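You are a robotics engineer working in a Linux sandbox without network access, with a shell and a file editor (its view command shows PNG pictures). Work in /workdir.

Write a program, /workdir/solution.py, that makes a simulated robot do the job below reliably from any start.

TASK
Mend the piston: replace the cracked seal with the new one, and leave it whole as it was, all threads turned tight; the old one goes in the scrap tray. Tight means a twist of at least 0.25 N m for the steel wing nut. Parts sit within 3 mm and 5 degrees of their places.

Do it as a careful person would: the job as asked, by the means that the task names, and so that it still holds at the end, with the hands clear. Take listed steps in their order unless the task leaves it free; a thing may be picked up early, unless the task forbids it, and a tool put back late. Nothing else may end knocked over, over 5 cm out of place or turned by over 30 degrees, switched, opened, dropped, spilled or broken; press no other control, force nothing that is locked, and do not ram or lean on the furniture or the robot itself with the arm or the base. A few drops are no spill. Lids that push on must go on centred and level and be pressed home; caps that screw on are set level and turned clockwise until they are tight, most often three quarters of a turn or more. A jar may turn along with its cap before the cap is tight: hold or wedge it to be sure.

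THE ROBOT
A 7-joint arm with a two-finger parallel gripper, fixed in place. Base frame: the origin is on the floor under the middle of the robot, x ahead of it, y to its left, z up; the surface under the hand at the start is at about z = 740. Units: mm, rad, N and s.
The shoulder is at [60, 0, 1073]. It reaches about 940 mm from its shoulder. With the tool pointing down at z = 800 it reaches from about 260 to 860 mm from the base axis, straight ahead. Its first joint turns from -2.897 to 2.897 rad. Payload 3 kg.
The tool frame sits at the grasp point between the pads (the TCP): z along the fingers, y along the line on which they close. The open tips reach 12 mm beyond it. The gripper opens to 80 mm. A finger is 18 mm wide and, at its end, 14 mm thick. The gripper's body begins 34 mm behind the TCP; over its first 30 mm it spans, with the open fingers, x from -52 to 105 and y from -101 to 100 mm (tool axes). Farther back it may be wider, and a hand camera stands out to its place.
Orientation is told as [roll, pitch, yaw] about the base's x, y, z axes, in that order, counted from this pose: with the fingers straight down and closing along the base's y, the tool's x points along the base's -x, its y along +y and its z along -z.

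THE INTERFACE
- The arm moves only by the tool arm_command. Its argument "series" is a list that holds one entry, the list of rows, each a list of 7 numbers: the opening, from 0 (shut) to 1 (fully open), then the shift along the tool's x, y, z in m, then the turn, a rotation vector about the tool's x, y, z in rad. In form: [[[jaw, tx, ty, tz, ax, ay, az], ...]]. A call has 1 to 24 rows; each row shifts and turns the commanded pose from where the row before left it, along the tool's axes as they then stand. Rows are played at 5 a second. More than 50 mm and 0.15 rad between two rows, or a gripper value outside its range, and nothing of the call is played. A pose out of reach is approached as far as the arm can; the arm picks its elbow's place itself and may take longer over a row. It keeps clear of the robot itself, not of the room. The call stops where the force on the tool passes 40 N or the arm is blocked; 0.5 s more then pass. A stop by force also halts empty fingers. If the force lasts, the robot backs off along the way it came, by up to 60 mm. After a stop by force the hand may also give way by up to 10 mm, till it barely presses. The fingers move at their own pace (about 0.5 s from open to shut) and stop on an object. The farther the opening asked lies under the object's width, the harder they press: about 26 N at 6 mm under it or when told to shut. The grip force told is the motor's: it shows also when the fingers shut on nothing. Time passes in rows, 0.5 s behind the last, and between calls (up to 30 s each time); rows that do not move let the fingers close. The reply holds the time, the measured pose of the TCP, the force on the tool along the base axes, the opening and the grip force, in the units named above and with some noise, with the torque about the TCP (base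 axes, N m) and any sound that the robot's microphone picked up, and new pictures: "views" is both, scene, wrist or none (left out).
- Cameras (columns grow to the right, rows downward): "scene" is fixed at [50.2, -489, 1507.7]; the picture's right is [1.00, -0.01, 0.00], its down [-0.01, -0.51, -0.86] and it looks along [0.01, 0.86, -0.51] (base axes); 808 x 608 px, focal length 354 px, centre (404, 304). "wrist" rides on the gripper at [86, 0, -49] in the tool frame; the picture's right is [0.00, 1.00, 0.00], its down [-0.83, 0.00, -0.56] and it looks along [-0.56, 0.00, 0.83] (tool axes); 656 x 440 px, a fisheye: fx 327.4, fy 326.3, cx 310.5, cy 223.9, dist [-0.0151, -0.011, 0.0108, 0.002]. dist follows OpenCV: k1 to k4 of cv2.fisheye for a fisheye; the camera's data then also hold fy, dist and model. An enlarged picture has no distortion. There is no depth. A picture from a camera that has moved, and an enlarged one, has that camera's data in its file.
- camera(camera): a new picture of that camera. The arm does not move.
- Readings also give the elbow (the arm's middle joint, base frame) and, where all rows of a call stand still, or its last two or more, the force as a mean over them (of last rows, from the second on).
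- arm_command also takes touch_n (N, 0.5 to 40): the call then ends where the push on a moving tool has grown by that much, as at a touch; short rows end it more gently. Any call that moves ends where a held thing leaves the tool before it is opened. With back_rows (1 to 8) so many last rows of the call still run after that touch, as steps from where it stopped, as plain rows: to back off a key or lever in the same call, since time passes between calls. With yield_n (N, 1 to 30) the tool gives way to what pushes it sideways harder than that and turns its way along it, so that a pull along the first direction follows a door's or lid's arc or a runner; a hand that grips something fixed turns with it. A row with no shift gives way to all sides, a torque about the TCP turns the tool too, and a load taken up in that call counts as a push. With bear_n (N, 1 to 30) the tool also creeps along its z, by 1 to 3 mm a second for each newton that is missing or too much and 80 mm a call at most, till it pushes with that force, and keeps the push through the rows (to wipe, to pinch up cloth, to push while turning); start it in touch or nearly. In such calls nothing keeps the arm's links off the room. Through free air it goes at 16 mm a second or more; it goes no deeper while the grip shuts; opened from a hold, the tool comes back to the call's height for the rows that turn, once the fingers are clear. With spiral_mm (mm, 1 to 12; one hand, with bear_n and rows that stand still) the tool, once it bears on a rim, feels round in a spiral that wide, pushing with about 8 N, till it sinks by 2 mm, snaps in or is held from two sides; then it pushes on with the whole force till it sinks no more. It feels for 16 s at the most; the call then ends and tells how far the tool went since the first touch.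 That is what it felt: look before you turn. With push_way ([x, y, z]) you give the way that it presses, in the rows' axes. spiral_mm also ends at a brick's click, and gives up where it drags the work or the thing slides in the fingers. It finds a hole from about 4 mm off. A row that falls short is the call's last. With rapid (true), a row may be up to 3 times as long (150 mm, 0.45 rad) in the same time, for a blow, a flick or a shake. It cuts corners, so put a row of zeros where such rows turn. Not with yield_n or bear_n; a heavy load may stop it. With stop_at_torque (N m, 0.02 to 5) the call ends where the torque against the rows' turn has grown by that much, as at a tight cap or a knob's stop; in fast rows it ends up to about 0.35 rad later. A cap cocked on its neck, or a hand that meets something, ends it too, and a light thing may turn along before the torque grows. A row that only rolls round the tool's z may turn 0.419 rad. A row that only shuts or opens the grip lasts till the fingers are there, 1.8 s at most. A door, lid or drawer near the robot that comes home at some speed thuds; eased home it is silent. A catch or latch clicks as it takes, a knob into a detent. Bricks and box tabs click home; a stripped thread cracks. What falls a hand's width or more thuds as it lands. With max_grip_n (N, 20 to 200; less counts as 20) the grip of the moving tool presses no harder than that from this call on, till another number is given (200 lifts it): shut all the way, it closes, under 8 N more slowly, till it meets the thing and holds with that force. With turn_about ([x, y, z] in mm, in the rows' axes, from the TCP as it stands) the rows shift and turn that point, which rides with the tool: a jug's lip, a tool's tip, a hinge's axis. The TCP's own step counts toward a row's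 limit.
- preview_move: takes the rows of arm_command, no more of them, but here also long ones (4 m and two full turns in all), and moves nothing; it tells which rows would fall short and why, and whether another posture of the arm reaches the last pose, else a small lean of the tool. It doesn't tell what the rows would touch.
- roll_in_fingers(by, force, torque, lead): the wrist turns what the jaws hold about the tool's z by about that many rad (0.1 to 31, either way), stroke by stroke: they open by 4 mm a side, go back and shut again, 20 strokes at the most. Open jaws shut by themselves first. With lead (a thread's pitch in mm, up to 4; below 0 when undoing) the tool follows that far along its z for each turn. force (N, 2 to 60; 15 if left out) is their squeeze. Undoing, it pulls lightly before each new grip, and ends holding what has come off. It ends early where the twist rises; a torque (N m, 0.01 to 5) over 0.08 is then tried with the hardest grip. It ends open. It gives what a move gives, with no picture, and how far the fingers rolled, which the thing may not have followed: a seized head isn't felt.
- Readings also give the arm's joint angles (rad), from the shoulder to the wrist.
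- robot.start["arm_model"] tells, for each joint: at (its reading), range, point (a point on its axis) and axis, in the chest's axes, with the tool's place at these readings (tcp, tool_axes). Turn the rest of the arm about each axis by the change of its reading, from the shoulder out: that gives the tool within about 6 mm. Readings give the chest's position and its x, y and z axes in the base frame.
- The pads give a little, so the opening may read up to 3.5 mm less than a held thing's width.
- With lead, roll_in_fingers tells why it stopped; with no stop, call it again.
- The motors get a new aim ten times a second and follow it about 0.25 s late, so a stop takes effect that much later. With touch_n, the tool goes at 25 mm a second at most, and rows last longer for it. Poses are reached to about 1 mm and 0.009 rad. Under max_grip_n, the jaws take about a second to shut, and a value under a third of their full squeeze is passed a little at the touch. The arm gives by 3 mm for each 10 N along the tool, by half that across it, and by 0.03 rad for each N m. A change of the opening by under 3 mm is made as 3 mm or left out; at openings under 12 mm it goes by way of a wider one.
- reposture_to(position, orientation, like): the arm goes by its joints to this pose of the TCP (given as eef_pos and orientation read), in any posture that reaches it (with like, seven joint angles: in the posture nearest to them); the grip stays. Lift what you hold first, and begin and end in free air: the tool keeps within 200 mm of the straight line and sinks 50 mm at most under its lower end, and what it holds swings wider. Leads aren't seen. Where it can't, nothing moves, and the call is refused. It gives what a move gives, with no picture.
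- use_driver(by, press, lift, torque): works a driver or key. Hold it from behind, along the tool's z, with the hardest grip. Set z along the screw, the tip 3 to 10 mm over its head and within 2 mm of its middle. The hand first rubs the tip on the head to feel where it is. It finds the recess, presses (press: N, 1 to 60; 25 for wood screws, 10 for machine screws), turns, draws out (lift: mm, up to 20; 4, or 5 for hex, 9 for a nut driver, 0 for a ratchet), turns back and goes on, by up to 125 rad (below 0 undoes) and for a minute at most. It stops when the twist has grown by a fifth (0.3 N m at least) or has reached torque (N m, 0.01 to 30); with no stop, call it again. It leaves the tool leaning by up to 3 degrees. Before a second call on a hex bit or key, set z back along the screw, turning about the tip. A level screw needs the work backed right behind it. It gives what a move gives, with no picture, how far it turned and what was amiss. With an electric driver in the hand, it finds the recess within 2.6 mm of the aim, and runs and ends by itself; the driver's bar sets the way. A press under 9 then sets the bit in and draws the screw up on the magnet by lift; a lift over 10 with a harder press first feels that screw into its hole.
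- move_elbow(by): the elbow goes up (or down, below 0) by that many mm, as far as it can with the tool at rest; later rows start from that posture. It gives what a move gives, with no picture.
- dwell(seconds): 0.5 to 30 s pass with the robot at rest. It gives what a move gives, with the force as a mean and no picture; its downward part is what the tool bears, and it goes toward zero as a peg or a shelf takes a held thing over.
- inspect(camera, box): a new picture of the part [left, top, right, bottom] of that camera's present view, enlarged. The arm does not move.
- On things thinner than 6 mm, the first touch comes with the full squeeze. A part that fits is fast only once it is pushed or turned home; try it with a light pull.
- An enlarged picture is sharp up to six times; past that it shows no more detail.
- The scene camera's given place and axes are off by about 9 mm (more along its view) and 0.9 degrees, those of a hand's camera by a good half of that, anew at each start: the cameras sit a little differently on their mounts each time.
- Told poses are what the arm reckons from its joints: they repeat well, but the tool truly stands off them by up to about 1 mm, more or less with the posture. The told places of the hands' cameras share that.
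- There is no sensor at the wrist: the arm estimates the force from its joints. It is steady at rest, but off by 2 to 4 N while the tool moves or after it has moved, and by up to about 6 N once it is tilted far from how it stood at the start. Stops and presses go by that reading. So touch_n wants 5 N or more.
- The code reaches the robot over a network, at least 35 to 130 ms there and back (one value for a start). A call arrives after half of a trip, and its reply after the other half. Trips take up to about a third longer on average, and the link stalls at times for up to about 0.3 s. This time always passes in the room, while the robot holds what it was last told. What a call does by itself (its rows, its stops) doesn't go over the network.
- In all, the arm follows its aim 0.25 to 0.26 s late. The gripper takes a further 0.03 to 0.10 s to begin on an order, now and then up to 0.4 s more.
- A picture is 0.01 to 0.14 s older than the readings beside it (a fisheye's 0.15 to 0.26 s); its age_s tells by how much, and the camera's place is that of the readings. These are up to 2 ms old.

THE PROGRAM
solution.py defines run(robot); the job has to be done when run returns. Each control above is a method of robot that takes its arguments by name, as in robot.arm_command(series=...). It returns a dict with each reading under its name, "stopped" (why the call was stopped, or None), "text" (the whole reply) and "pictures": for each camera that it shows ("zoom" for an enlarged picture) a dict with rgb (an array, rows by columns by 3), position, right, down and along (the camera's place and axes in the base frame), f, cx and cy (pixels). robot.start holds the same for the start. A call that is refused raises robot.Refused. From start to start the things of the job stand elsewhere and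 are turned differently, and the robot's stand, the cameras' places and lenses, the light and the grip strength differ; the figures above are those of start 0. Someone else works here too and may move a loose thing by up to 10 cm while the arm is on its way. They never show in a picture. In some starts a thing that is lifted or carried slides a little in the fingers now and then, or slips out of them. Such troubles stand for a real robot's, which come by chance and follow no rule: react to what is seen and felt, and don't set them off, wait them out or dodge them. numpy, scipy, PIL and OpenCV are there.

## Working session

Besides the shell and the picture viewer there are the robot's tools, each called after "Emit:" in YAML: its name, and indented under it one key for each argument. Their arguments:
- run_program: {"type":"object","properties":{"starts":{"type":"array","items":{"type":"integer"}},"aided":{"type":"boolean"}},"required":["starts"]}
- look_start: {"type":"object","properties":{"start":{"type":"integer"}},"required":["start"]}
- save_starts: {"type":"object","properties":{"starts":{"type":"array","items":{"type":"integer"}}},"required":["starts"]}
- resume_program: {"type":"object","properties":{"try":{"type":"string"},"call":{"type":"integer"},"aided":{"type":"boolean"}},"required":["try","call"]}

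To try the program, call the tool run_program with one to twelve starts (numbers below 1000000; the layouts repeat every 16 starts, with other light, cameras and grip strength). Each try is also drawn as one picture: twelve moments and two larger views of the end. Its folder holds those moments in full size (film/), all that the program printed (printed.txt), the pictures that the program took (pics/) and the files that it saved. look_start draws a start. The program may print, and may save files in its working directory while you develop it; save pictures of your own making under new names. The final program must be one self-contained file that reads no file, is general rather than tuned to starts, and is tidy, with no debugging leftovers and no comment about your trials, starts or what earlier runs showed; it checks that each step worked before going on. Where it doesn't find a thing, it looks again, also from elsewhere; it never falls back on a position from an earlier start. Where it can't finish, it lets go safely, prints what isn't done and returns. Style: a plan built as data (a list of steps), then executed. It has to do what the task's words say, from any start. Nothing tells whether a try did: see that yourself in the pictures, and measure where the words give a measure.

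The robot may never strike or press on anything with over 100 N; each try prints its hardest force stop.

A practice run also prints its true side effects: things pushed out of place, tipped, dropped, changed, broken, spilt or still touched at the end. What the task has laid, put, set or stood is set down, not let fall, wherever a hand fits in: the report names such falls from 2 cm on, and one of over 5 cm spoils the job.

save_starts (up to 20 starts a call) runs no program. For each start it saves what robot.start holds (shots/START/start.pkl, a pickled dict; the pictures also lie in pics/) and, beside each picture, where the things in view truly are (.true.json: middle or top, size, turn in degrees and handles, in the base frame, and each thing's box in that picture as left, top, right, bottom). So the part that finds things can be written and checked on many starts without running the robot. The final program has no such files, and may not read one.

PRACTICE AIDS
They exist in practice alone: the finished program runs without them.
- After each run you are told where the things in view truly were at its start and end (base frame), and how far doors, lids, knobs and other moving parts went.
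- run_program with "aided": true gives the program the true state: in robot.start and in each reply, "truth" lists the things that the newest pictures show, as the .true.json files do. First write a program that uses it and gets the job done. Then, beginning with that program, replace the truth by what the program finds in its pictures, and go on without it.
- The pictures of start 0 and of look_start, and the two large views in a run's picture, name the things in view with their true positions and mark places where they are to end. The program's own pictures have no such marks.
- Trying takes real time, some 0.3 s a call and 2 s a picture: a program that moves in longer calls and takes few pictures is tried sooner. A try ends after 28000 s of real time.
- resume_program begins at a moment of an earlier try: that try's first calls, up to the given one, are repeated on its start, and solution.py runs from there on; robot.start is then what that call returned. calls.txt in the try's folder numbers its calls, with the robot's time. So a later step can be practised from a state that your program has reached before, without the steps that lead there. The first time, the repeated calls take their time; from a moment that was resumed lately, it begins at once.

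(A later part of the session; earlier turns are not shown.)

View /tmp/v.png

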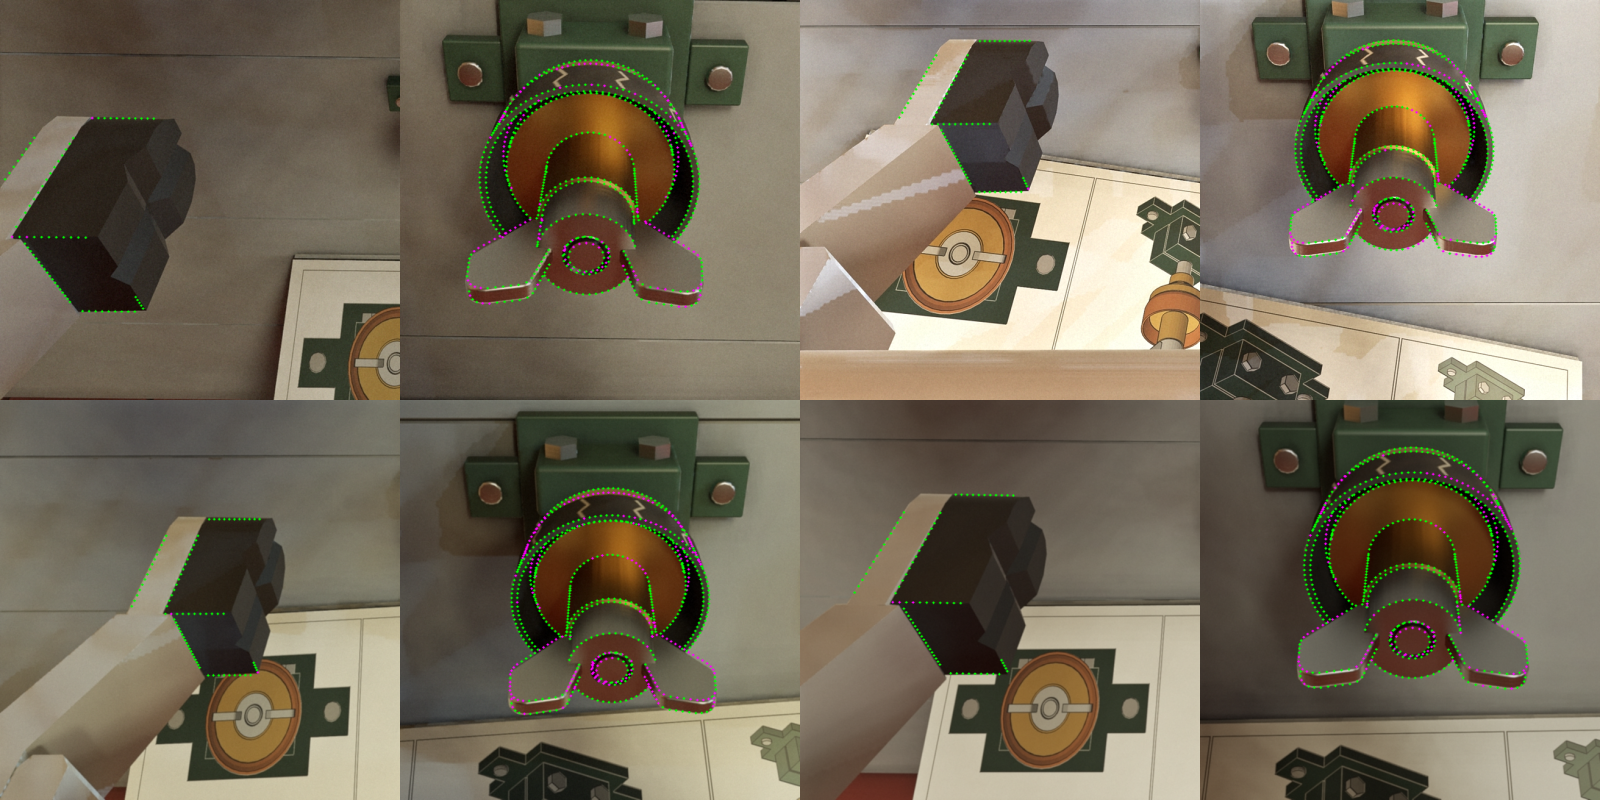

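```bash
cd /workdir; ls -la . src dev runs; cat src/a_head.py src/b_shapes.py
```

```text
.:
total 40
drwxr-xr-x  8 agent agent 4096 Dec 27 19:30 .
drwxr-xr-x 22 root  root  4096 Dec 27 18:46 ..
drwxr-xr-x  2 agent agent 4096 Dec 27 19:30 dev
drwxr-xr-x  2 agent agent 4096 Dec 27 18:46 pics
drwxr-xr-x 14 agent agent 4096 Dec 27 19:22 runs
drwxr-xr-x 18 agent agent 4096 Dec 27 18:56 shots
-rw-r--r--  1 agent agent 6063 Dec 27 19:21 solution.py
drwxr-xr-x  2 agent agent 4096 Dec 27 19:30 src
drwxr-xr-x  3 agent agent 4096 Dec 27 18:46 start0

dev:
total 84
drwxr-xr-x 2 agent agent 4096 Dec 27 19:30 .
drwxr-xr-x 8 agent agent 4096 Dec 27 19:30 ..
-rw-r--r-- 1 agent agent 3916 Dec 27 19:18 base.py
-rw-r--r-- 1 agent agent  864 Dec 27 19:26 cal1.pkl
-rw-r--r-- 1 agent agent  900 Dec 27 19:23 calib0.py
-rw-r--r-- 1 agent agent 4950 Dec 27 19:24 calib1.py
-rw-r--r-- 1 agent agent 1585 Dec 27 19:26 calib2.py
-rw-r--r-- 1 agent agent 2689 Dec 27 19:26 calib3.py
-rw-r--r-- 1 agent agent  951 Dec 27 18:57 e1.py
-rw-r--r-- 1 agent agent  916 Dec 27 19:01 e2.py
-rw-r--r-- 1 agent agent 2000 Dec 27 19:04 e3.py
-rw-r--r-- 1 agent agent  856 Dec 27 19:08 e4.py
-rw-r--r-- 1 agent agent  880 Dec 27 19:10 e5.py
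-rw-r--r-- 1 agent agent  627 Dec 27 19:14 e6.py
-rw-r--r-- 1 agent agent 1829 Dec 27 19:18 e7.py
-rw-r--r-- 1 agent agent 2147 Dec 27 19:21 e8.py
-rw-r--r-- 1 agent agent 1409 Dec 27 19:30 h.py
-rw-r--r-- 1 agent agent  770 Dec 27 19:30 mounts.pkl
-rw-r--r-- 1 agent agent  417 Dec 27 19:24 t1.py
-rw-r--r-- 1 agent agent 1735 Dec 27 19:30 t2.py

runs:
total 56
drwxr-xr-x 14 agent agent 4096 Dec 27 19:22 .
drwxr-xr-x  8 agent agent 4096 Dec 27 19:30 ..
drwxr-xr-x  4 agent agent 4096 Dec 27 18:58 002_start2
drwxr-xr-x  4 agent agent 4096 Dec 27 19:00 003_start2
drwxr-xr-x  4 agent agent 4096 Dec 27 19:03 004_start2
drwxr-xr-x  4 agent agent 4096 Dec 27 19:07 005_start2
drwxr-xr-x  4 agent agent 4096 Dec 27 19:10 006_start2
drwxr-xr-x  4 agent agent 4096 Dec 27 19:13 007_start2
drwxr-xr-x  4 agent agent 4096 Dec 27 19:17 008_start2
drwxr-xr-x  4 agent agent 4096 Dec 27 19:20 009_start2
drwxr-xr-x  4 agent agent 4096 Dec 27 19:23 010_start1
drwxr-xr-x  4 agent agent 4096 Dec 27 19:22 010_start11
drwxr-xr-x  4 agent agent 4096 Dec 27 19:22 010_start14
drwxr-xr-x  4 agent agent 4096 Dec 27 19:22 010_start9

src:
total 28
drwxr-xr-x 2 agent agent 4096 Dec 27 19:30 .
drwxr-xr-x 8 agent agent 4096 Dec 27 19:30 ..
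-rw-r--r-- 1 agent agent 3430 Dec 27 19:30 a_head.py
-rw-r--r-- 1 agent agent 6560 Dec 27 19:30 b_shapes.py
-rw-r--r-- 1 agent agent 7956 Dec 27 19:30 c_vision.py
"""Replace the cracked seal of a pump piston that stands in a bench clamp.

The wing nut and the follower are set aside, the cracked seal goes in the scrap
tray, and the new seal, the follower and the nut go back on the rod.  Things are
found by colour in a plan view of the bench and then measured by fitting their
outlines to enlarged pictures of the wrist camera.  Units: mm, rad, N.
"""
from dataclasses import dataclass
from functools import cached_property
from itertools import product

import cv2
import numpy as np
from scipy.spatial.transform import Rotation


class Trouble(Exception):
    """A step did not go as meant; it can be tried again."""


# ---------------------------------------------------------------- geometry

UP = np.array([0.0, 0.0, 1.0])
FINGERS_DOWN = np.diag([-1.0, 1.0, -1.0])
SHOULDER = np.array([60.0, 0.0, 1073.0])
MID_YAW = np.pi / 4         # hand's yaw, from the arm's bearing, with the last joint in mid range
YAW_SWING = 2.6             # usable turn to either side of that


def frame(place=(0, 0, 0), axes=None):
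    pose = np.eye(4)
    pose[:3, 3] = place
    if axes is not None:
        pose[:3, :3] = axes
    return pose


def turn(vector):
    return Rotation.from_rotvec(vector).as_matrix()


def carry(pose, points):
    return points @ pose[:3, :3].T + pose[:3, 3]


def shifted(pose, by):
    return frame(pose[:3, 3] + by, pose[:3, :3])


def nudged(pose, change):
    """The pose shifted by change[:3] and turned about its own origin by change[3:]."""
    return frame(pose[:3, 3] + change[:3], turn(change[3:6]) @ pose[:3, :3])


def unit(vectors):
    return vectors / np.maximum(np.linalg.norm(vectors, axis=-1, keepdims=True), 1e-9)


def heading(angle):
    return np.array([np.cos(angle), np.sin(angle), 0.0])


def wrap(angle, period=2 * np.pi):
    return (angle + period / 2) % period - period / 2


def apart(a, b):
    """Distance in plan."""
    return np.linalg.norm(np.asarray(a)[..., :2] - np.asarray(b)[..., :2], axis=-1)


def bearing(place):
    return np.arctan2(place[1] - SHOULDER[1], place[0] - SHOULDER[0])


def swing(a, b):
    """The shortest rotation vector that takes direction a to direction b."""
    across = np.cross(a, b)
    return unit(across) * np.arctan2(np.linalg.norm(across), a @ b)


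def yaw_of(pose):
    return np.arctan2(pose[1, 0], pose[0, 0])


def tilt_of(pose):
    return np.linalg.norm(swing(pose[:3, 2], UP))


def tool_pose(place, yaw, lean=(0, 0, 0)):
    return frame(place, turn(lean) @ turn(yaw * UP) @ FINGERS_DOWN)


def yaw_and_lean(tool):
    """The inverse of tool_pose, with the yaw counted as the last joint reaches it."""
    lean = swing(-UP, tool[:3, 2])
    middle = bearing(tool[:3, 3]) + MID_YAW
    return middle + wrap(yaw_of(turn(-lean) @ tool[:3, :3] @ FINGERS_DOWN) - middle), lean


def in_reach(tool):
    flange = tool[:3, 3] - 207 * tool[:3, 2] - SHOULDER
    wrist = flange - 88 * unit(flange - (flange @ tool[:3, 2]) * tool[:3, 2])
    twist = yaw_and_lean(tool)[0] - bearing(tool[:3, 3]) - MID_YAW
    return np.linalg.norm(wrist) < 708 and apart(tool[:3, 3], SHOULDER) > 270 and abs(twist) < YAW_SWING


def grid(*spans):
    """All combinations of values from -span to span, for each (span, step)."""
    axes = [np.arange(-np.floor(span / step), np.floor(span / step) + 1) * step for span, step in spans]
    return np.stack(np.meshgrid(*axes, indexing="ij"), -1).reshape(-1, len(spans))


# ------------------------------------------------------------------ shapes

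class Shape:
    """A rigid thing: outlines (r, z) turned about z, straight edges, solid blocks and a pair of wings."""

    CELL, FLOOR = 0.1, -60.0    # of the (r, z) sections

    def __init__(self, outlines=(), wires=(), blocks=(), wing=None, spacing=1.5):
        self.outlines = [np.array(outline, float) for outline in outlines]
        self.blocks = np.array(blocks, float).reshape(-1, 2, 3)
        self.wing = None if wing is None else np.array(wing, float)
        self.wires = list(wires)
        self.spacing = spacing
        if wing is not None:
            for side, face in product((-1, 1), (-WING_HALF, WING_HALF)):
                corners = [(side * x, face, z) for x, z in wing]
                self.wires += zip(corners, corners[1:])

    def _section(self, outlines):
        mask = np.zeros((1400, 320), np.uint8)
        for outline in outlines:
            cv2.fillPoly(mask, [np.round((outline - [0, self.FLOOR]) / self.CELL).astype(np.int32)], 1)
        return cv2.erode(mask, np.ones((7, 7), np.uint8)) > 0

    @cached_property
    def _sections(self):
        return self._section(self.outlines), self._section([] if self.wing is None else [self.wing])

    def solid(self, points):
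        """Whether each point lies within the thing."""
        x, y, z = np.moveaxis(points, -1, 0)
        inside = np.zeros(x.shape, bool)
        if self.outlines:
            body, wing = self._sections
            row = np.clip((z - self.FLOOR) / self.CELL + 0.5, 0, body.shape[0] - 1).astype(int)
            radius, span = (np.minimum(r / self.CELL + 0.5, body.shape[1] - 1).astype(int)
                            for r in (np.hypot(x, y), abs(x)))
            inside = body[row, radius] | wing[row, span] & (abs(y) < WING_HALF)
        for low, high in self.blocks:
            inside |= ((points > low) & (points < high)).all(-1)
        return inside

    def distance(self, points):
        """From each point to the nearest block."""
        points = points[..., None, :]
        beyond = np.maximum(np.maximum(self.blocks[:, 0] - points, points - self.blocks[:, 1]), 0)
        return np.linalg.norm(beyond, axis=-1).min(-1)

    def _along(self, a, b):
        a, b = np.array(a, float), np.array(b, float)
        count = max(1, round(np.linalg.norm(b - a) / self.spacing))
        return a + np.outer((np.arange(count) + 0.5) / count, b - a), np.tile(unit(b - a), (count, 1))

    @cached_property
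    def creases(self):
        """Points on the sharp edges, and the edges' directions there."""
        pieces = [self._along(a, b) for a, b in self.wires]
        for radius, z in (corner for outline in self.outlines for corner in outline if corner[0] > 0):
            angle = np.linspace(0, 2 * np.pi, round(2 * np.pi * radius / self.spacing), endpoint=False)
            ring = np.column_stack([np.cos(angle), np.sin(angle), 0 * angle])
            pieces.append((radius * ring + z * UP, np.cross(UP, ring)))
        return [np.vstack(column) for column in zip(*pieces)]

    def edges(self, eye):
        """The sharp edges and the contours of the round walls, as seen from this place."""
        pieces = [self.creases]
        for outline in self.outlines:
            for (r0, z0), (r1, z1) in zip(outline, outline[1:]):
                if z1 - z0 < 3:
                    continue
                cosine = (r0 + (r1 - r0) * (eye[2] - z0) / (z1 - z0)) / max(np.hypot(*eye[:2]), 1e-6)
                for side in (-1, 1) if abs(cosine) < 1 else ():
                    way = heading(np.arctan2(eye[1], eye[0]) + side * np.arccos(cosine))
                    pieces.append(self._along(r0 * way + z0 * UP, r1 * way + z1 * UP))
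        return [np.vstack(column) for column in zip(*pieces)]


def lifted(outline, by):
    return [(r, z + by) for r, z in outline]


def rectangle(half_x, half_y, z, corner=0.0):
    """The four sides as wires, without the rounded corners."""
    x, y = half_x - corner, half_y - corner
    return ([((-x, s * half_y, z), (x, s * half_y, z)) for s in (-1, 1)]
            + [((s * half_x, -y, z), (s * half_x, y, z)) for s in (-1, 1)])


def mirrored(blocks):
    """The blocks and their mirror images across y = 0."""
    return list(blocks) + [((x0, -y1, z0), (x1, -y0, z1)) for (x0, y0, z0), (x1, y1, z1) in blocks]


def hand(opening):
    """The gripper in the tool frame: fingers, body, the boxes on its flanks and the wrist."""
    y = opening / 2
    fingers = [((-9, y, -6), (9, y + 14.5, 12)), ((-9, y + 8, -16), (9, y + 27, -6)),
               ((-9, y + 16, -34), (9, y + 40, -16))]
    return Shape(blocks=mirrored(fingers) + [
        ((-24, -101, -55), (24, 101, -34)), ((-33, -104, -105), (33, 104, -55)),
        ((-52, -20, -95), (-20, 20, -38)), ((-80, -80, -220), (80, 80, -105))])


def pads(opening):
    """The edges of the two finger pads that face the wrist camera."""
    wires = []
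    for side in (-1, 1):
        edges = [((8.7, 9.36, -4.9), (8.7, 9.36, 7)), ((8.7, 14.24, -4.9), (8.7, 14.24, 7)),
                 ((8, 0.7, 10.07), (8, 9.5, 10.07)), ((8.7, 0.7, -5.6), (8.7, 9.5, -5.6)),
                 ((-8.7, 0.7, -5.6), (-8.7, 8, -5.6)), ((-8.2, -0.18, -5.6), (-4.5, -0.18, -5.6)),
                 ((7.7, 8.28, -5.6), (-6.7, 8.28, -5.6))]
        wires += [[(x, side * (opening / 2 + y), z) for x, y, z in edge] for edge in edges]
    return Shape(wires=wires, spacing=0.8)


# Heights on the piston count from the top of the backing plate, those of a part from its foot.
WING_HALF = 2.0
WING = [(11, 2.2), (13, 2.2), (24, 15), (24.8, 17.5), (24, 25), (22.5, 27.4), (20, 28.1),
        (12.5, 26.6), (11, 25.2), (8, 14)]
NUT_OUTLINE = [(5.15, 0), (11, 0), (11, 14), (5.15, 14)]
FOLLOWER_OUTLINE = [(5.8, 0), (22.85, 0), (22.85, 6), (12, 6), (12, 30), (5.8, 30)]
SEAL_OUTLINE = [(6, 0), (27, 0), (28.45, 19), (26.85, 19), (24.5, 4), (6, 4)]
ROD_OUTLINE = [(0, -6), (25.95, -6), (25.95, 0), (4.9, 0), (4.9, 47.5), (3.9, 48.5), (0, 48.5)]
ROD_TOP = 48.5
PLATE_OVER_BENCH = 76.0
THREAD_PITCH, THREAD_LENGTH = 1.5, 9.0
TRAY_HALF, TRAY_HEIGHT, TRAY_FLOOR = np.array([65.0, 55.0]), 28.0, 4.0

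CAMERA_BLOCK = Shape(blocks=[((30, -24, -105), (106, 24, -34))])
ROD = Shape([ROD_OUTLINE])
PISTON = Shape([ROD_OUTLINE, SEAL_OUTLINE, lifted(FOLLOWER_OUTLINE, 4), lifted(NUT_OUTLINE, 34)],
               wing=lifted(WING, 34))
TRAY = Shape(wires=rectangle(*TRAY_HALF, 26, corner=14) + rectangle(*TRAY_HALF - 4, 1, corner=14),
             blocks=[((-60, -50, 2), (60, 50, 25))], spacing=3.0)
```

```bash
cd /workdir; cat src/c_vision.py dev/h.py dev/t2.py dev/base.py
```

```text
# ---------------------------------------------------------------- pictures

class View:
    """One picture of the wrist camera, with the pose that the tool had."""

    def __init__(self, picture, tool):
        self.picture, self.tool = picture, tool
        self.centre = np.array([picture["cx"], picture["cy"]])
        self.focal = np.array([picture["f"], picture.get("fy", picture["f"])])
        self.size = np.array(picture["rgb"].shape[1::-1])
        self._responses = {}

    def pixels(self, points):
        """Where points, given in the camera's frame, fall in the picture."""
        flat = points[..., :2] / np.maximum(points[..., 2:], 1e-3)
        if self.picture.get("model") == "fisheye":
            radius = np.maximum(np.linalg.norm(flat, axis=-1, keepdims=True), 1e-9)
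            angle = np.arctan(radius)
            flat = flat / radius * angle * np.polyval([*self.picture["dist"][::-1], 1], angle ** 2)
        return self.centre + self.focal * flat

    def shows(self, pixels, margin=4):
        return ((pixels > margin) & (pixels < self.size - 1 - margin)).all(-1)

    def project(self, points, tangents):
        """The pixels of edge points and the edges' normals in the picture."""
        pixels = self.pixels(points)
        along = unit(self.pixels(points + 0.01 * tangents) - pixels)
        return pixels, along[:, ::-1] * [-1, 1]

    @cached_property
    def slopes(self):
        tone = cv2.GaussianBlur(16 * np.sqrt(self.picture["rgb"].astype(np.float32) + 4), (0, 0), 1.3)
        return cv2.Sobel(tone, -1, 1, 0) / 8, cv2.Sobel(tone, -1, 0, 1) / 8

    @staticmethod
    def _contrast(slope_x, slope_y, nx, ny):
        """The change of colour along a normal, and a rating from 0 to 1 as an edge with that normal."""
        across = np.sqrt(((slope_x * nx + slope_y * ny) ** 2).sum(-1))
        along = np.sqrt(((slope_x * ny - slope_y * nx) ** 2).sum(-1))
        clear = np.maximum(across - 2 * along - 0.4, 0)
        return across, clear / (clear + 2)

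    def response(self, slack):
        """For eight directions, how clear an edge lies within `slack` pixels of each pixel."""
        if slack not in self._responses:
            disc = cv2.getStructuringElement(cv2.MORPH_ELLIPSE, (2 * slack + 1,) * 2)
            angles = np.arange(8, dtype=np.float32) * np.float32(np.pi / 8)
            ratings = [self._contrast(*self.slopes, np.cos(a), np.sin(a))[1] for a in angles]
            self._responses[slack] = np.pad(
                [cv2.GaussianBlur(cv2.dilate(rating, disc), (0, 0), 0.7 * slack) for rating in ratings],
                ((0, 0), (1, 1), (1, 1)))
        return self._responses[slack]

    def nearest_edges(self, pixels, normals, reach):
        """For each point, the offset along its normal to the best edge within reach, and its rating."""
        steps = np.arange(-np.ceil(reach) - 0.5, np.ceil(reach) + 0.6, 0.5)
        probe = (pixels[:, None] + steps[:, None] * normals[:, None]).astype(np.float32)
        slopes = [cv2.remap(slope, probe, None, cv2.INTER_LINEAR) for slope in self.slopes]
        across, rating = self._contrast(*slopes, normals[:, :1, None], normals[:, 1:, None])
        before, here, after = across[:, :-2], across[:, 1:-1], across[:, 2:]
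        rating = rating[:, 1:-1] * ((here > before) & (here >= after))
        best = np.arange(len(pixels)), (rating * np.exp(-(steps[1:-1] / reach) ** 2)).argmax(1)
        bend = np.minimum((before - 2 * here + after)[best], -1e-6)
        return steps[1:-1][best[1]] + np.clip(0.25 * (before - after)[best] / bend, -0.5, 0.5), rating[best]


def visible_edges(shape, pose, view, screens=()):
    """The shape's edges that the view shows; the poses of shape and screens are in the camera's frame."""
    points, tangents = shape.edges(np.linalg.inv(pose)[:3, 3])
    seen = carry(pose, points)
    rays = seen[:, None] - unit(seen)[:, None] * (0.6 + np.arange(110)[:, None] ** 1.3 * 0.2)
    keep = view.shows(view.pixels(seen)) & (seen[:, 2] > 20)
    for body, place in [(shape, pose), *screens]:
        keep[keep] = ~body.solid(carry(np.linalg.inv(place), rays[keep])).any(1)
    return points[keep], tangents[keep]


def rate_shifts(shape, pose, view, screens, shifts, step):
    """How well the shape's edges agree with the picture under each shift (all in the camera's frame)."""
    points, tangents = visible_edges(shape, pose, view, screens)
    if len(points) < 20:
        return np.zeros(len(shifts))
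    some = np.linspace(0, len(points) - 1, min(len(points), 160)).astype(int)
    points = carry(pose, points[some])
    normals = view.project(points, tangents[some] @ pose[:3, :3].T)[1]
    direction = np.round(np.arctan2(normals[:, 1], normals[:, 0]) * 8 / np.pi).astype(int) % 8
    response = view.response(max(1, round(0.45 * step * view.focal[0] / pose[2, 3])))
    ratings = []
    for batch in np.array_split(shifts, 1 + len(shifts) // 4000):
        pixels = np.clip(view.pixels(points + batch[:, None]) + 1.5, 0, view.size + 1).astype(int)
        ratings.append(response[direction, pixels[..., 1], pixels[..., 0]].mean(1))
    return np.concatenate(ratings)


def adjust(sightings, poses, spread, reaches):
    """Find the parameters x for which the shapes lie best on the pictures' edges.

    sightings holds (shape, view, screens); poses(x) gives each shape's pose in its camera's frame;
    spread is how far each parameter may be off.  Returns x and, for each sighting, the share of
    the shape's edges that was found.
    """
    spread = np.asarray(spread, float)
    x, free = np.zeros(len(spread)), np.flatnonzero(spread)
    edges = [visible_edges(shape, pose, view, screens)
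             for (shape, view, screens), pose in zip(sightings, poses(x))]
    if min(len(points) for points, _ in edges) < 20:
        return x, np.zeros(len(sightings))
    for reach in np.repeat(reaches, 2):
        normal, pull, found = np.diag(spread[free] ** -2.0), -x[free] / spread[free] ** 2, []
        variants = [poses(x + 1e-4 * np.eye(len(x))[k]) for k in free]
        for i, pose in enumerate(poses(x)):
            view, (points, tangents) = sightings[i][1], edges[i]
            scale = view.focal[0] / pose[2, 3]
            pixels, normals = view.project(carry(pose, points), tangents @ pose[:3, :3].T)
            window = max(reach * scale, 1.5)
            offset, rating = view.nearest_edges(pixels, normals, window)
            slope = np.column_stack([((view.pixels(carry(other[i], points)) - pixels) * normals).sum(1) / 1e-4
                                     for other in variants])
            weight = rating / (1 + (2.5 * offset / window) ** 2) / (0.6 * window) ** 2
            normal += slope.T @ (weight[:, None] * slope)
            pull += slope.T @ (weight * offset)
            found.append(np.mean((rating > 0.2) & (abs(offset) < max(0.3 * scale, 1.0))))
        x[free] += np.linalg.solve(normal, pull)
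    return x, np.array(found)


def match(shape, view, camera, guesses, shifts, step, spread, screens=()):
    """The pose near one of the guesses that explains the view best, and the share of edges found."""
    into_camera = np.linalg.inv(camera)
    screens = [(body, into_camera @ place) for body, place in screens]
    leads = []
    for guess in guesses:
        ratings = rate_shifts(shape, into_camera @ guess, view, screens, shifts @ camera[:3, :3], step)
        for _ in range(3):
            best = ratings.argmax()
            leads.append((ratings[best], shifted(guess, shifts[best])))
            ratings[np.linalg.norm(shifts - shifts[best], axis=1) < 1.9 * step] = -1
    fits = []
    for _, lead in sorted(leads, key=lambda lead: -lead[0])[:max(3, len(guesses) // 4)]:
        x, found = adjust([(shape, view, screens)], lambda x: [into_camera @ nudged(lead, x)], spread,
                          (1.2 * step, 0.7 * step, 0.6, 0.4))
        fits.append((nudged(lead, x), found[0]))
    return max(fits, key=lambda fit: fit[1])


import sys, pickle, time, glob, json
sys.path.insert(0,'/workdir/dev')
src=''.join(open(f).read() for f in sorted(glob.glob('/workdir/src/*.py')))
exec(compile(src,'/tmp/all.py','exec')); open('/tmp/all.py','w').write(src)
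np.set_printoptions(suppress=True,linewidth=200,precision=2)
TILT=np.arctan2(0.562,0.827)
NOM=frame([86,0,-49.3],np.array([[0,-np.cos(TILT),-np.sin(TILT)],[1,0,0],[0,-np.sin(TILT),np.cos(TILT)]]))
def ld(f):
    p=pickle.load(open(f,'rb')); R=Rotation.from_matrix(np.column_stack([p['right'],p['down'],p['along']])).as_matrix()
    return View(p,frame(p['eef'],R@NOM[:3,:3].T))
def overlay(view,camera,shape,pose,screens=(),size=None):
    ic=np.linalg.inv(camera); pts,t=visible_edges(shape,ic@pose,view,[(b,ic@p) for b,p in screens])
    im=view.picture['rgb'][...,::-1].copy()
    if len(pts):
        px,n=view.project(carry(ic@pose,pts),t@(ic@pose)[:3,:3].T); sc=view.focal[0]/(ic@pose)[2,3]
        off,r=view.nearest_edges(px,n,max(.4*sc,1.5))
        for q,o,rr in zip(px,off,r): cv2.circle(im,tuple((q*16).astype(int)),24,(0,255,0) if rr>.2 and abs(o)<max(.3*sc,1) else (255,0,255),-1,cv2.LINE_AA,4)
    return im if size is None else cv2.resize(im,(size,size),interpolation=cv2.INTER_AREA)
def montage(ims,cols,f='/tmp/v.png'):
    ims=list(ims)+[np.zeros_like(ims[0])]*(-len(ims)%cols)
    cv2.imwrite(f,np.vstack([np.hstack(ims[i:i+cols]) for i in range(0,len(ims),cols)]))
exec(open('/workdir/dev/h.py').read())
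M,O,D=pickle.load(open('dev/cal1.pkl','rb')); ims=[]; out={}
for s,yaw in ((1,-np.pi/4),(9,-np.pi/4),(11,-np.pi/2),(14,-np.pi/4)):
    t=time.time()
    F=[ld(f'runs/010_start{s}/{n}.pkl') for n in ('fl','fr')]; P=pads(80)
    sh=grid((16,1),(16,1),(16,1))
    r=sum(rate_shifts(P,np.linalg.inv(NOM),v,[],sh,1.0) for v in F); m0=np.linalg.inv(shifted(np.linalg.inv(NOM),sh[r.argmax()]))
    x,f=adjust([(P,v,[]) for v in F],lambda x:[np.linalg.inv(m0)@nudged(np.eye(4),x)]*2,[3,3,3,.015,.015,.015],(1.5,1,.6,.4))
    m=np.linalg.inv(np.linalg.inv(m0)@nudged(np.eye(4),x))
    desc=lambda m:np.r_[m[:3,3]-NOM[:3,3],Rotation.from_matrix(m[:3,:3]@NOM[:3,:3].T).as_rotvec()*1000]
    print(s,'F',desc(m),f,r.max(),M[s]*[1,1,1,1e3,1e3,1e3],time.time()-t)
    V=[ld(f'runs/010_start{s}/p{i}.pkl') for i in range(7)]; V+=[ld(f'runs/010_start{s}/fm.pkl')]
    for v in V:
        t=time.time(); g=frame(O[s]+[3,-4,2],turn((yaw+.05)*UP))
        p,q=match(PISTON,v,v.tool@m,[g],grid((8,1.5),(8,1.5),(8,1.5)),1.5,[3,3,3,0,0,.2],[(hand(80),v.tool)])
        print('   ',p[:3,3]-O[s],round(yaw_of(p)-yaw,3),round(q,2),round(time.time()-t,2))
    V=V[:7]; p=frame(O[s],turn(yaw*UP))
    mm=lambda x:np.linalg.inv(np.linalg.inv(m)@nudged(np.eye(4),x))
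    x,f=adjust([(P,v,[]) for v in F]+[(PISTON,v,[]) for v in V],lambda x:[np.linalg.inv(mm(x))]*2+[np.linalg.inv(v.tool@mm(x))@nudged(p,x[6:]) for v in V],[2,2,2,.015,.015,.015,3,3,3,0,0,.2],(1.5,1,.6,.4))
    print('  joint',desc(mm(x)),nudged(p,x[6:])[:3,3],x[11],f); out[s]=mm(x)
    ims+=[overlay(F[0],mm(x),P,np.eye(4),size=400),overlay(V[0],V[0].tool@mm(x),PISTON,nudged(p,x[6:]),size=400)]
montage(ims,4); pickle.dump(out,open('dev/mounts.pkl','wb'))
import numpy as np, cv2, pickle, time
from scipy.spatial.transform import Rotation as Rot
DOWN = np.diag([-1.0, 1.0, -1.0])
def rot_of(o): return Rot.from_euler('xyz', o).as_matrix() @ DOWN
def ori(yaw, pitch=0.0):
    return Rot.from_euler('z', yaw).as_matrix() @ Rot.from_euler('y', pitch).as_matrix() @ DOWN
class Arm:
    def __init__(s, robot):
        s.robot = robot; s.r = robot.start; s.jaw = min(1.0, robot.start['opening']/80); s.n = 0
        s.sync()
    def sync(s):
        s.p = np.array(s.r['eef_pos'], float); s.R = rot_of(s.r['orientation'])
    def log(s, tag):
        r = s.r
        print(tag, 't', r['t'], 'pos', r['eef_pos'], 'ori', r['orientation'], 'F', r['wrist_force'], 'T', r['ft_torque'], 'open', r['opening'], 'g', r['grasp_force'], 'stop', r['stopped'])
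        extra = [l for l in r['text'].split('\n') if l.split(':')[0] not in ('t','eef_pos','orientation','wrist_force','ft_torque','opening','grasp_force','joint angles','elbow','chest position','chest axes', "joints allow a turn about the tool's z of")]
        if extra: print('     ', extra)
    def rows(s, p, R, jaw, step=45.0, turn=0.14):
        d = (np.array(p, float) - s.p); w = Rot.from_matrix(s.R.T @ R).as_rotvec()
        n = int(max(1, np.ceil(np.linalg.norm(d)/step), np.ceil(np.linalg.norm(w)/turn)))
        out = []; Rk = s.R.copy()
        for k in range(n):
            out.append([jaw, *(Rk.T @ d / n / 1000), *(w/n)])
            Rk = Rk @ Rot.from_rotvec(w/n).as_matrix()
        return [[float(v) for v in r] for r in out]
    def go(s, p, R=None, jaw=None, step=45.0, turn=0.14, still=0, tag='go', **kw):
        R = s.R if R is None else R
        if jaw is not None: s.jaw = jaw
        rows = s.rows(p, R, s.jaw, step, turn) + [[s.jaw,0,0,0,0,0,0]]*still
        for i in range(0, len(rows), 24):
            s.r = s.robot.arm_command(series=[rows[i:i+24]], **kw)
            if s.r['stopped']: break
        if not s.r['stopped']: s.p, s.R = np.array(p, float), R
        elif 'measured one' in s.r['stopped']: s.sync()
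        else: s.p = np.array([p[0], p[1], s.r['eef_pos'][2]])
        s.log(tag)
        return s.r
    def cmd(s, rows, tag='cmd', **kw):
        s.r = s.robot.arm_command(series=[rows], **kw); s.jaw = rows[-1][0]; s.log(tag); return s.r
    def pic(s, name, box=None):
        r = s.robot.camera(camera='wrist') if box is None else s.robot.inspect(camera='wrist', box=box)
        p = r['pictures']['wrist' if box is None else 'zoom']
        pickle.dump(dict(p, eef=s.r['eef_pos'], ori=s.r['orientation'], truth=r.get('truth'), opening=s.r['opening']), open(name + '.pkl', 'wb'))
        cv2.imwrite(name + '.png', p['rgb'][..., ::-1])
        return p
def project(pic, P):
    d = np.asarray(P, float) - pic['position']
    x, y, z = d @ pic['right'], d @ pic['down'], d @ pic['along']
    if pic.get('model') == 'fisheye':
        r = np.hypot(x, y); th = np.arctan2(r, z); k = pic['dist']; t2 = th*th
        sc = th*(1+t2*(k[0]+t2*(k[1]+t2*(k[2]+t2*k[3]))))/np.maximum(r, 1e-9)
        return np.stack([pic['cx']+pic['f']*x*sc, pic['cy']+pic['fy']*y*sc], -1)
    return np.stack([pic['cx']+pic['f']*x/z, pic['cy']+pic.get('fy', pic['f'])*y/z], -1)
def zoom(a, name, X, half):
    R = rot_of(a.r['orientation']); C = R @ np.array([[0, -0.8267, -0.5627], [1, 0, 0], [0, -0.5627, 0.8267]])
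    cam = dict(a.robot.start['pictures']['wrist'] if 'wrist' in a.robot.start.get('pictures', {}) else dict(model='fisheye', f=327.4, fy=326.3, cx=310.5, cy=223.9, dist=[-0.0151, -0.011, 0.0108, 0.002]),
        position=np.array(a.r['eef_pos']) + R @ [86.4, 0, -49.4], right=C[:, 0], down=C[:, 1], along=C[:, 2])
    c = np.clip(project(cam, X), half, [656-half, 440-half])
    return a.pic(name, [int(c[0]-half), int(c[1]-half), int(c[0]+half), int(c[1]+half)])
def truth(r):
    t = r['truth']
    if isinstance(t, dict): t = t.get('things', t)
    return {x['name']: x for x in t}
```

```bash
cd /workdir; ls shots/0 shots/0/pics; cat shots/0/pics/*wrist*.true.json; cat dev/e8.py; cat dev/e7.py; ls runs/009_start2 runs/010_start1
```

```text
shots/0:
pics
start.pkl

shots/0/pics:
000_scene.json
000_scene.png
000_scene.true.json
000_wrist.json
000_wrist.png
000_wrist.true.json
{"time_s": 0.0, "things": [{"name": "backing plate", "centre": [622.0, 481.0, 813.0], "size": [52.0, 49.0, 6.0], "yaw": -45.0, "tilt": 0, "foot_top_z": [810.0, 816.0], "box": [422, 277, 449, 293]}, {"name": "new seal", "centre": [717.0, 374.0, 749.0], "size": [57.0, 57.0, 19.0], "yaw": 32.0, "tilt": 0, "foot_top_z": [740.0, 759.0], "box": [353, 289, 383, 314]}, {"name": "brass follower", "centre": [622.0, 481.0, 835.0], "size": [46.0, 43.0, 30.0], "yaw": -45.0, "tilt": 0, "foot_top_z": [820.0, 850.0], "box": [426, 287, 452, 307]}, {"name": "steel wing nut", "centre": [622.0, 481.0, 864.0], "size": [50.0, 22.0, 28.0], "yaw": -45.0, "tilt": 0, "foot_top_z": [850.0, 878.0], "box": [433, 299, 460, 324]}, {"name": "cracked seal", "centre": [622.0, 481.0, 825.0], "size": [57.0, 57.0, 19.0], "yaw": -45.0, "tilt": 0, "foot_top_z": [816.0, 835.0], "box": [421, 279, 457, 310]}, {"name": "scrap tray", "top": [453.0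, 665.0, 744.0], "size": [120.0, 100.0], "yaw": -45.0}]}def run(robot):
    a = Arm(robot)
    T = truth(robot.start)
    P = np.array(T['steel wing nut']['centre']); S = np.array(T['new seal']['centre'])
    yaw = np.radians(T['steel wing nut']['yaw'] + 90)
    u = np.array([np.cos(yaw), np.sin(yaw), 0])
    a.go([*(P - 250*u)[:2], 1100], ori(yaw), still=1); a.pic('over')
    a.go([*(P - 230*u)[:2], 950], ori(yaw), still=1); a.pic('fl', [120, 280, 260, 420]); a.pic('fr', [400, 280, 540, 420])
    a.go(a.p, jaw=0.4, still=2); a.pic('fm', [210, 240, 410, 440])
    k = 0
    for dy, pitch, h, back in ((0,0,930,0), (-1.57,0,930,0), (1.57,0,930,0), (0,0,900,0), (0,0,980,-30), (0,-0.5,900,50), (0,0.3,930,-20)):
        a.go([*(P - back*u)[:2], h], ori(yaw+dy*0.5, pitch) if abs(dy) > 1 else ori(yaw, pitch), jaw=1)
        a.go(a.p, ori(yaw+dy, pitch), still=1); zoom(a, 'p%d' % k, P - [0,0,20], 100 if h < 940 else 70); k += 1
        if abs(dy) > 1: a.go(a.p, ori(yaw))
    a.go([*(P - 150*u)[:2], 950], ori(yaw), still=1); zoom(a, 's0', S, 60)
    if robot.start['eef_pos'][1] < 100 and robot.start['eef_pos'][0] < 390:
        sc = robot.start['pictures']['scene']
        X = np.array([520, 430, 1130.])
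        for i, yw in enumerate((0.6, 2.2, 3.7)):
            a.go(X, ori(yw), still=1)
            c = project(sc, X + [0,0,60])
            z = robot.inspect(camera='scene', box=[int(c[0]-130), int(c[1]-130), int(c[0]+130), int(c[1]+130)])['pictures']['zoom']
            cv2.imwrite('hand%d.png' % i, z['rgb'][..., ::-1]); pickle.dump(dict(z, eef=a.r['eef_pos'], ori=a.r['orientation']), open('hand%d.pkl' % i, 'wb'))
        a.go(X, ori(2)); a.go([600, 0, 950], ori(0))
        for z in (759, 835, 900):
          for lean in (0, 0.15, 0.3, 0.5):
            lo, hi = 800, 1000
            for it in range(6):
                m = (lo+hi)/2
                d = a.R.T @ (np.array([m, 0, z]) - a.p)/1000; w = Rot.from_matrix(a.R.T @ ori(0, -lean)).as_rotvec()
                t = robot.preview_move(series=[[[1, *map(float, d), *map(float, w)]]])['text']
                if 'every row' in t: lo = m
                else: hi = m; last = t
            print('REACH', z, lean, lo - 60, last)
def run(robot):
    a = Arm(robot); a.jaw = 0.6
    P = np.array([693., 268.7, 864]); S = np.array([650., 134, 749]); yaw = np.pi/4; y0 = -np.pi/4
    Z = [0,0,0,0,0,0,0]
    def tr(*names):
        t = truth(robot.camera(camera='scene'))
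        for n in names: print('   TRUE', t.get(n))
    u = np.array([np.cos(yaw), np.sin(yaw), 0]); v = np.array([-u[1], u[0], 0])
    F = P - 150*u + 150*v
    a.go([*a.p[:2], 900], jaw=1); a.go([*P[:2], 900], ori(yaw))
    a.go([*P[:2], 849], step=15); a.go(a.p, jaw=0)
    a.go([*P[:2], 910], step=8)
    a.go([*F[:2], 910]); a.go([*F[:2], 785]); a.go([*F[:2], 760], step=3, touch_n=6)
    a.go(a.p, jaw=1)
    a.go([*F[:2], 810], still=1); zoom(a, 'folltable', [*F[:2], 754], 80); tr('brass follower')
    a.pic('fl', [120, 290, 250, 420]); a.pic('fr', [420, 290, 550, 420])
    a.go([*F[:2], 900]); a.go([*P[:2], 900])
    a.go([*P[:2], 835], step=10, touch_n=8); a.go(a.p, jaw=0, still=2); zoom(a, 'oldgrip', [*P[:2], 835], 130)
    for i in range(4):
        a.go(a.p + [0,0,2], still=2)
    tr('cracked seal', 'backing plate')
    a.go([*P[:2], 905], step=8, still=1); zoom(a, 'oldhand', a.p - [0,0,15], 130); tr('cracked seal', 'backing plate')
    a.go([523, 453, 905]); a.go([523, 453, 785]); a.go([523, 453, 750], step=3, touch_n=6)
    a.go(a.p, jaw=0.9); a.go([523, 453, 905], still=1); tr('cracked seal', 'scrap tray'); zoom(a, 'tray', [523, 453, 750], 150)
    a.go([*P[:2], 905], jaw=1, still=1); zoom(a, 'bare', [*P[:2], 835], 90)
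    a.go([*S[:2], 905]); a.go([*S[:2], 800], still=1); zoom(a, 'newtable', S, 90)
    a.go([*S[:2], 759], step=10); a.go(a.p, jaw=0, still=2); a.go([*S[:2], 905]); a.go([*P[:2], 905], still=1); zoom(a, 'newhand', a.p - [0,0,15], 130)
    tr('new seal')
    a.go([*P[:2], 890], step=5); a.go([*P[:2], 830], step=3, touch_n=6); tr('new seal')
runs/009_start2:
bare.pkl
bare.png
calls.txt
film
film.png
fl.pkl
fl.png
folltable.pkl
folltable.png
fr.pkl
fr.png
newhand.pkl
newhand.png
newtable.pkl
newtable.png
oldgrip.pkl
oldgrip.png
oldhand.pkl
oldhand.png
pics
printed.txt
solution.py
tray.pkl
tray.png

runs/010_start1:
calls.txt
film
film.png
fl.pkl
fl.png
fm.pkl
fm.png
fr.pkl
fr.png
hand0.pkl
hand0.png
hand1.pkl
hand1.png
hand2.pkl
hand2.png
over.pkl
over.png
p0.pkl
p0.png
p1.pkl
p1.png
p2.pkl
p2.png
p3.pkl
p3.png
p4.pkl
p4.png
p5.pkl
p5.png
p6.pkl
p6.png
pics
printed.txt
s0.pkl
s0.png
solution.py
```

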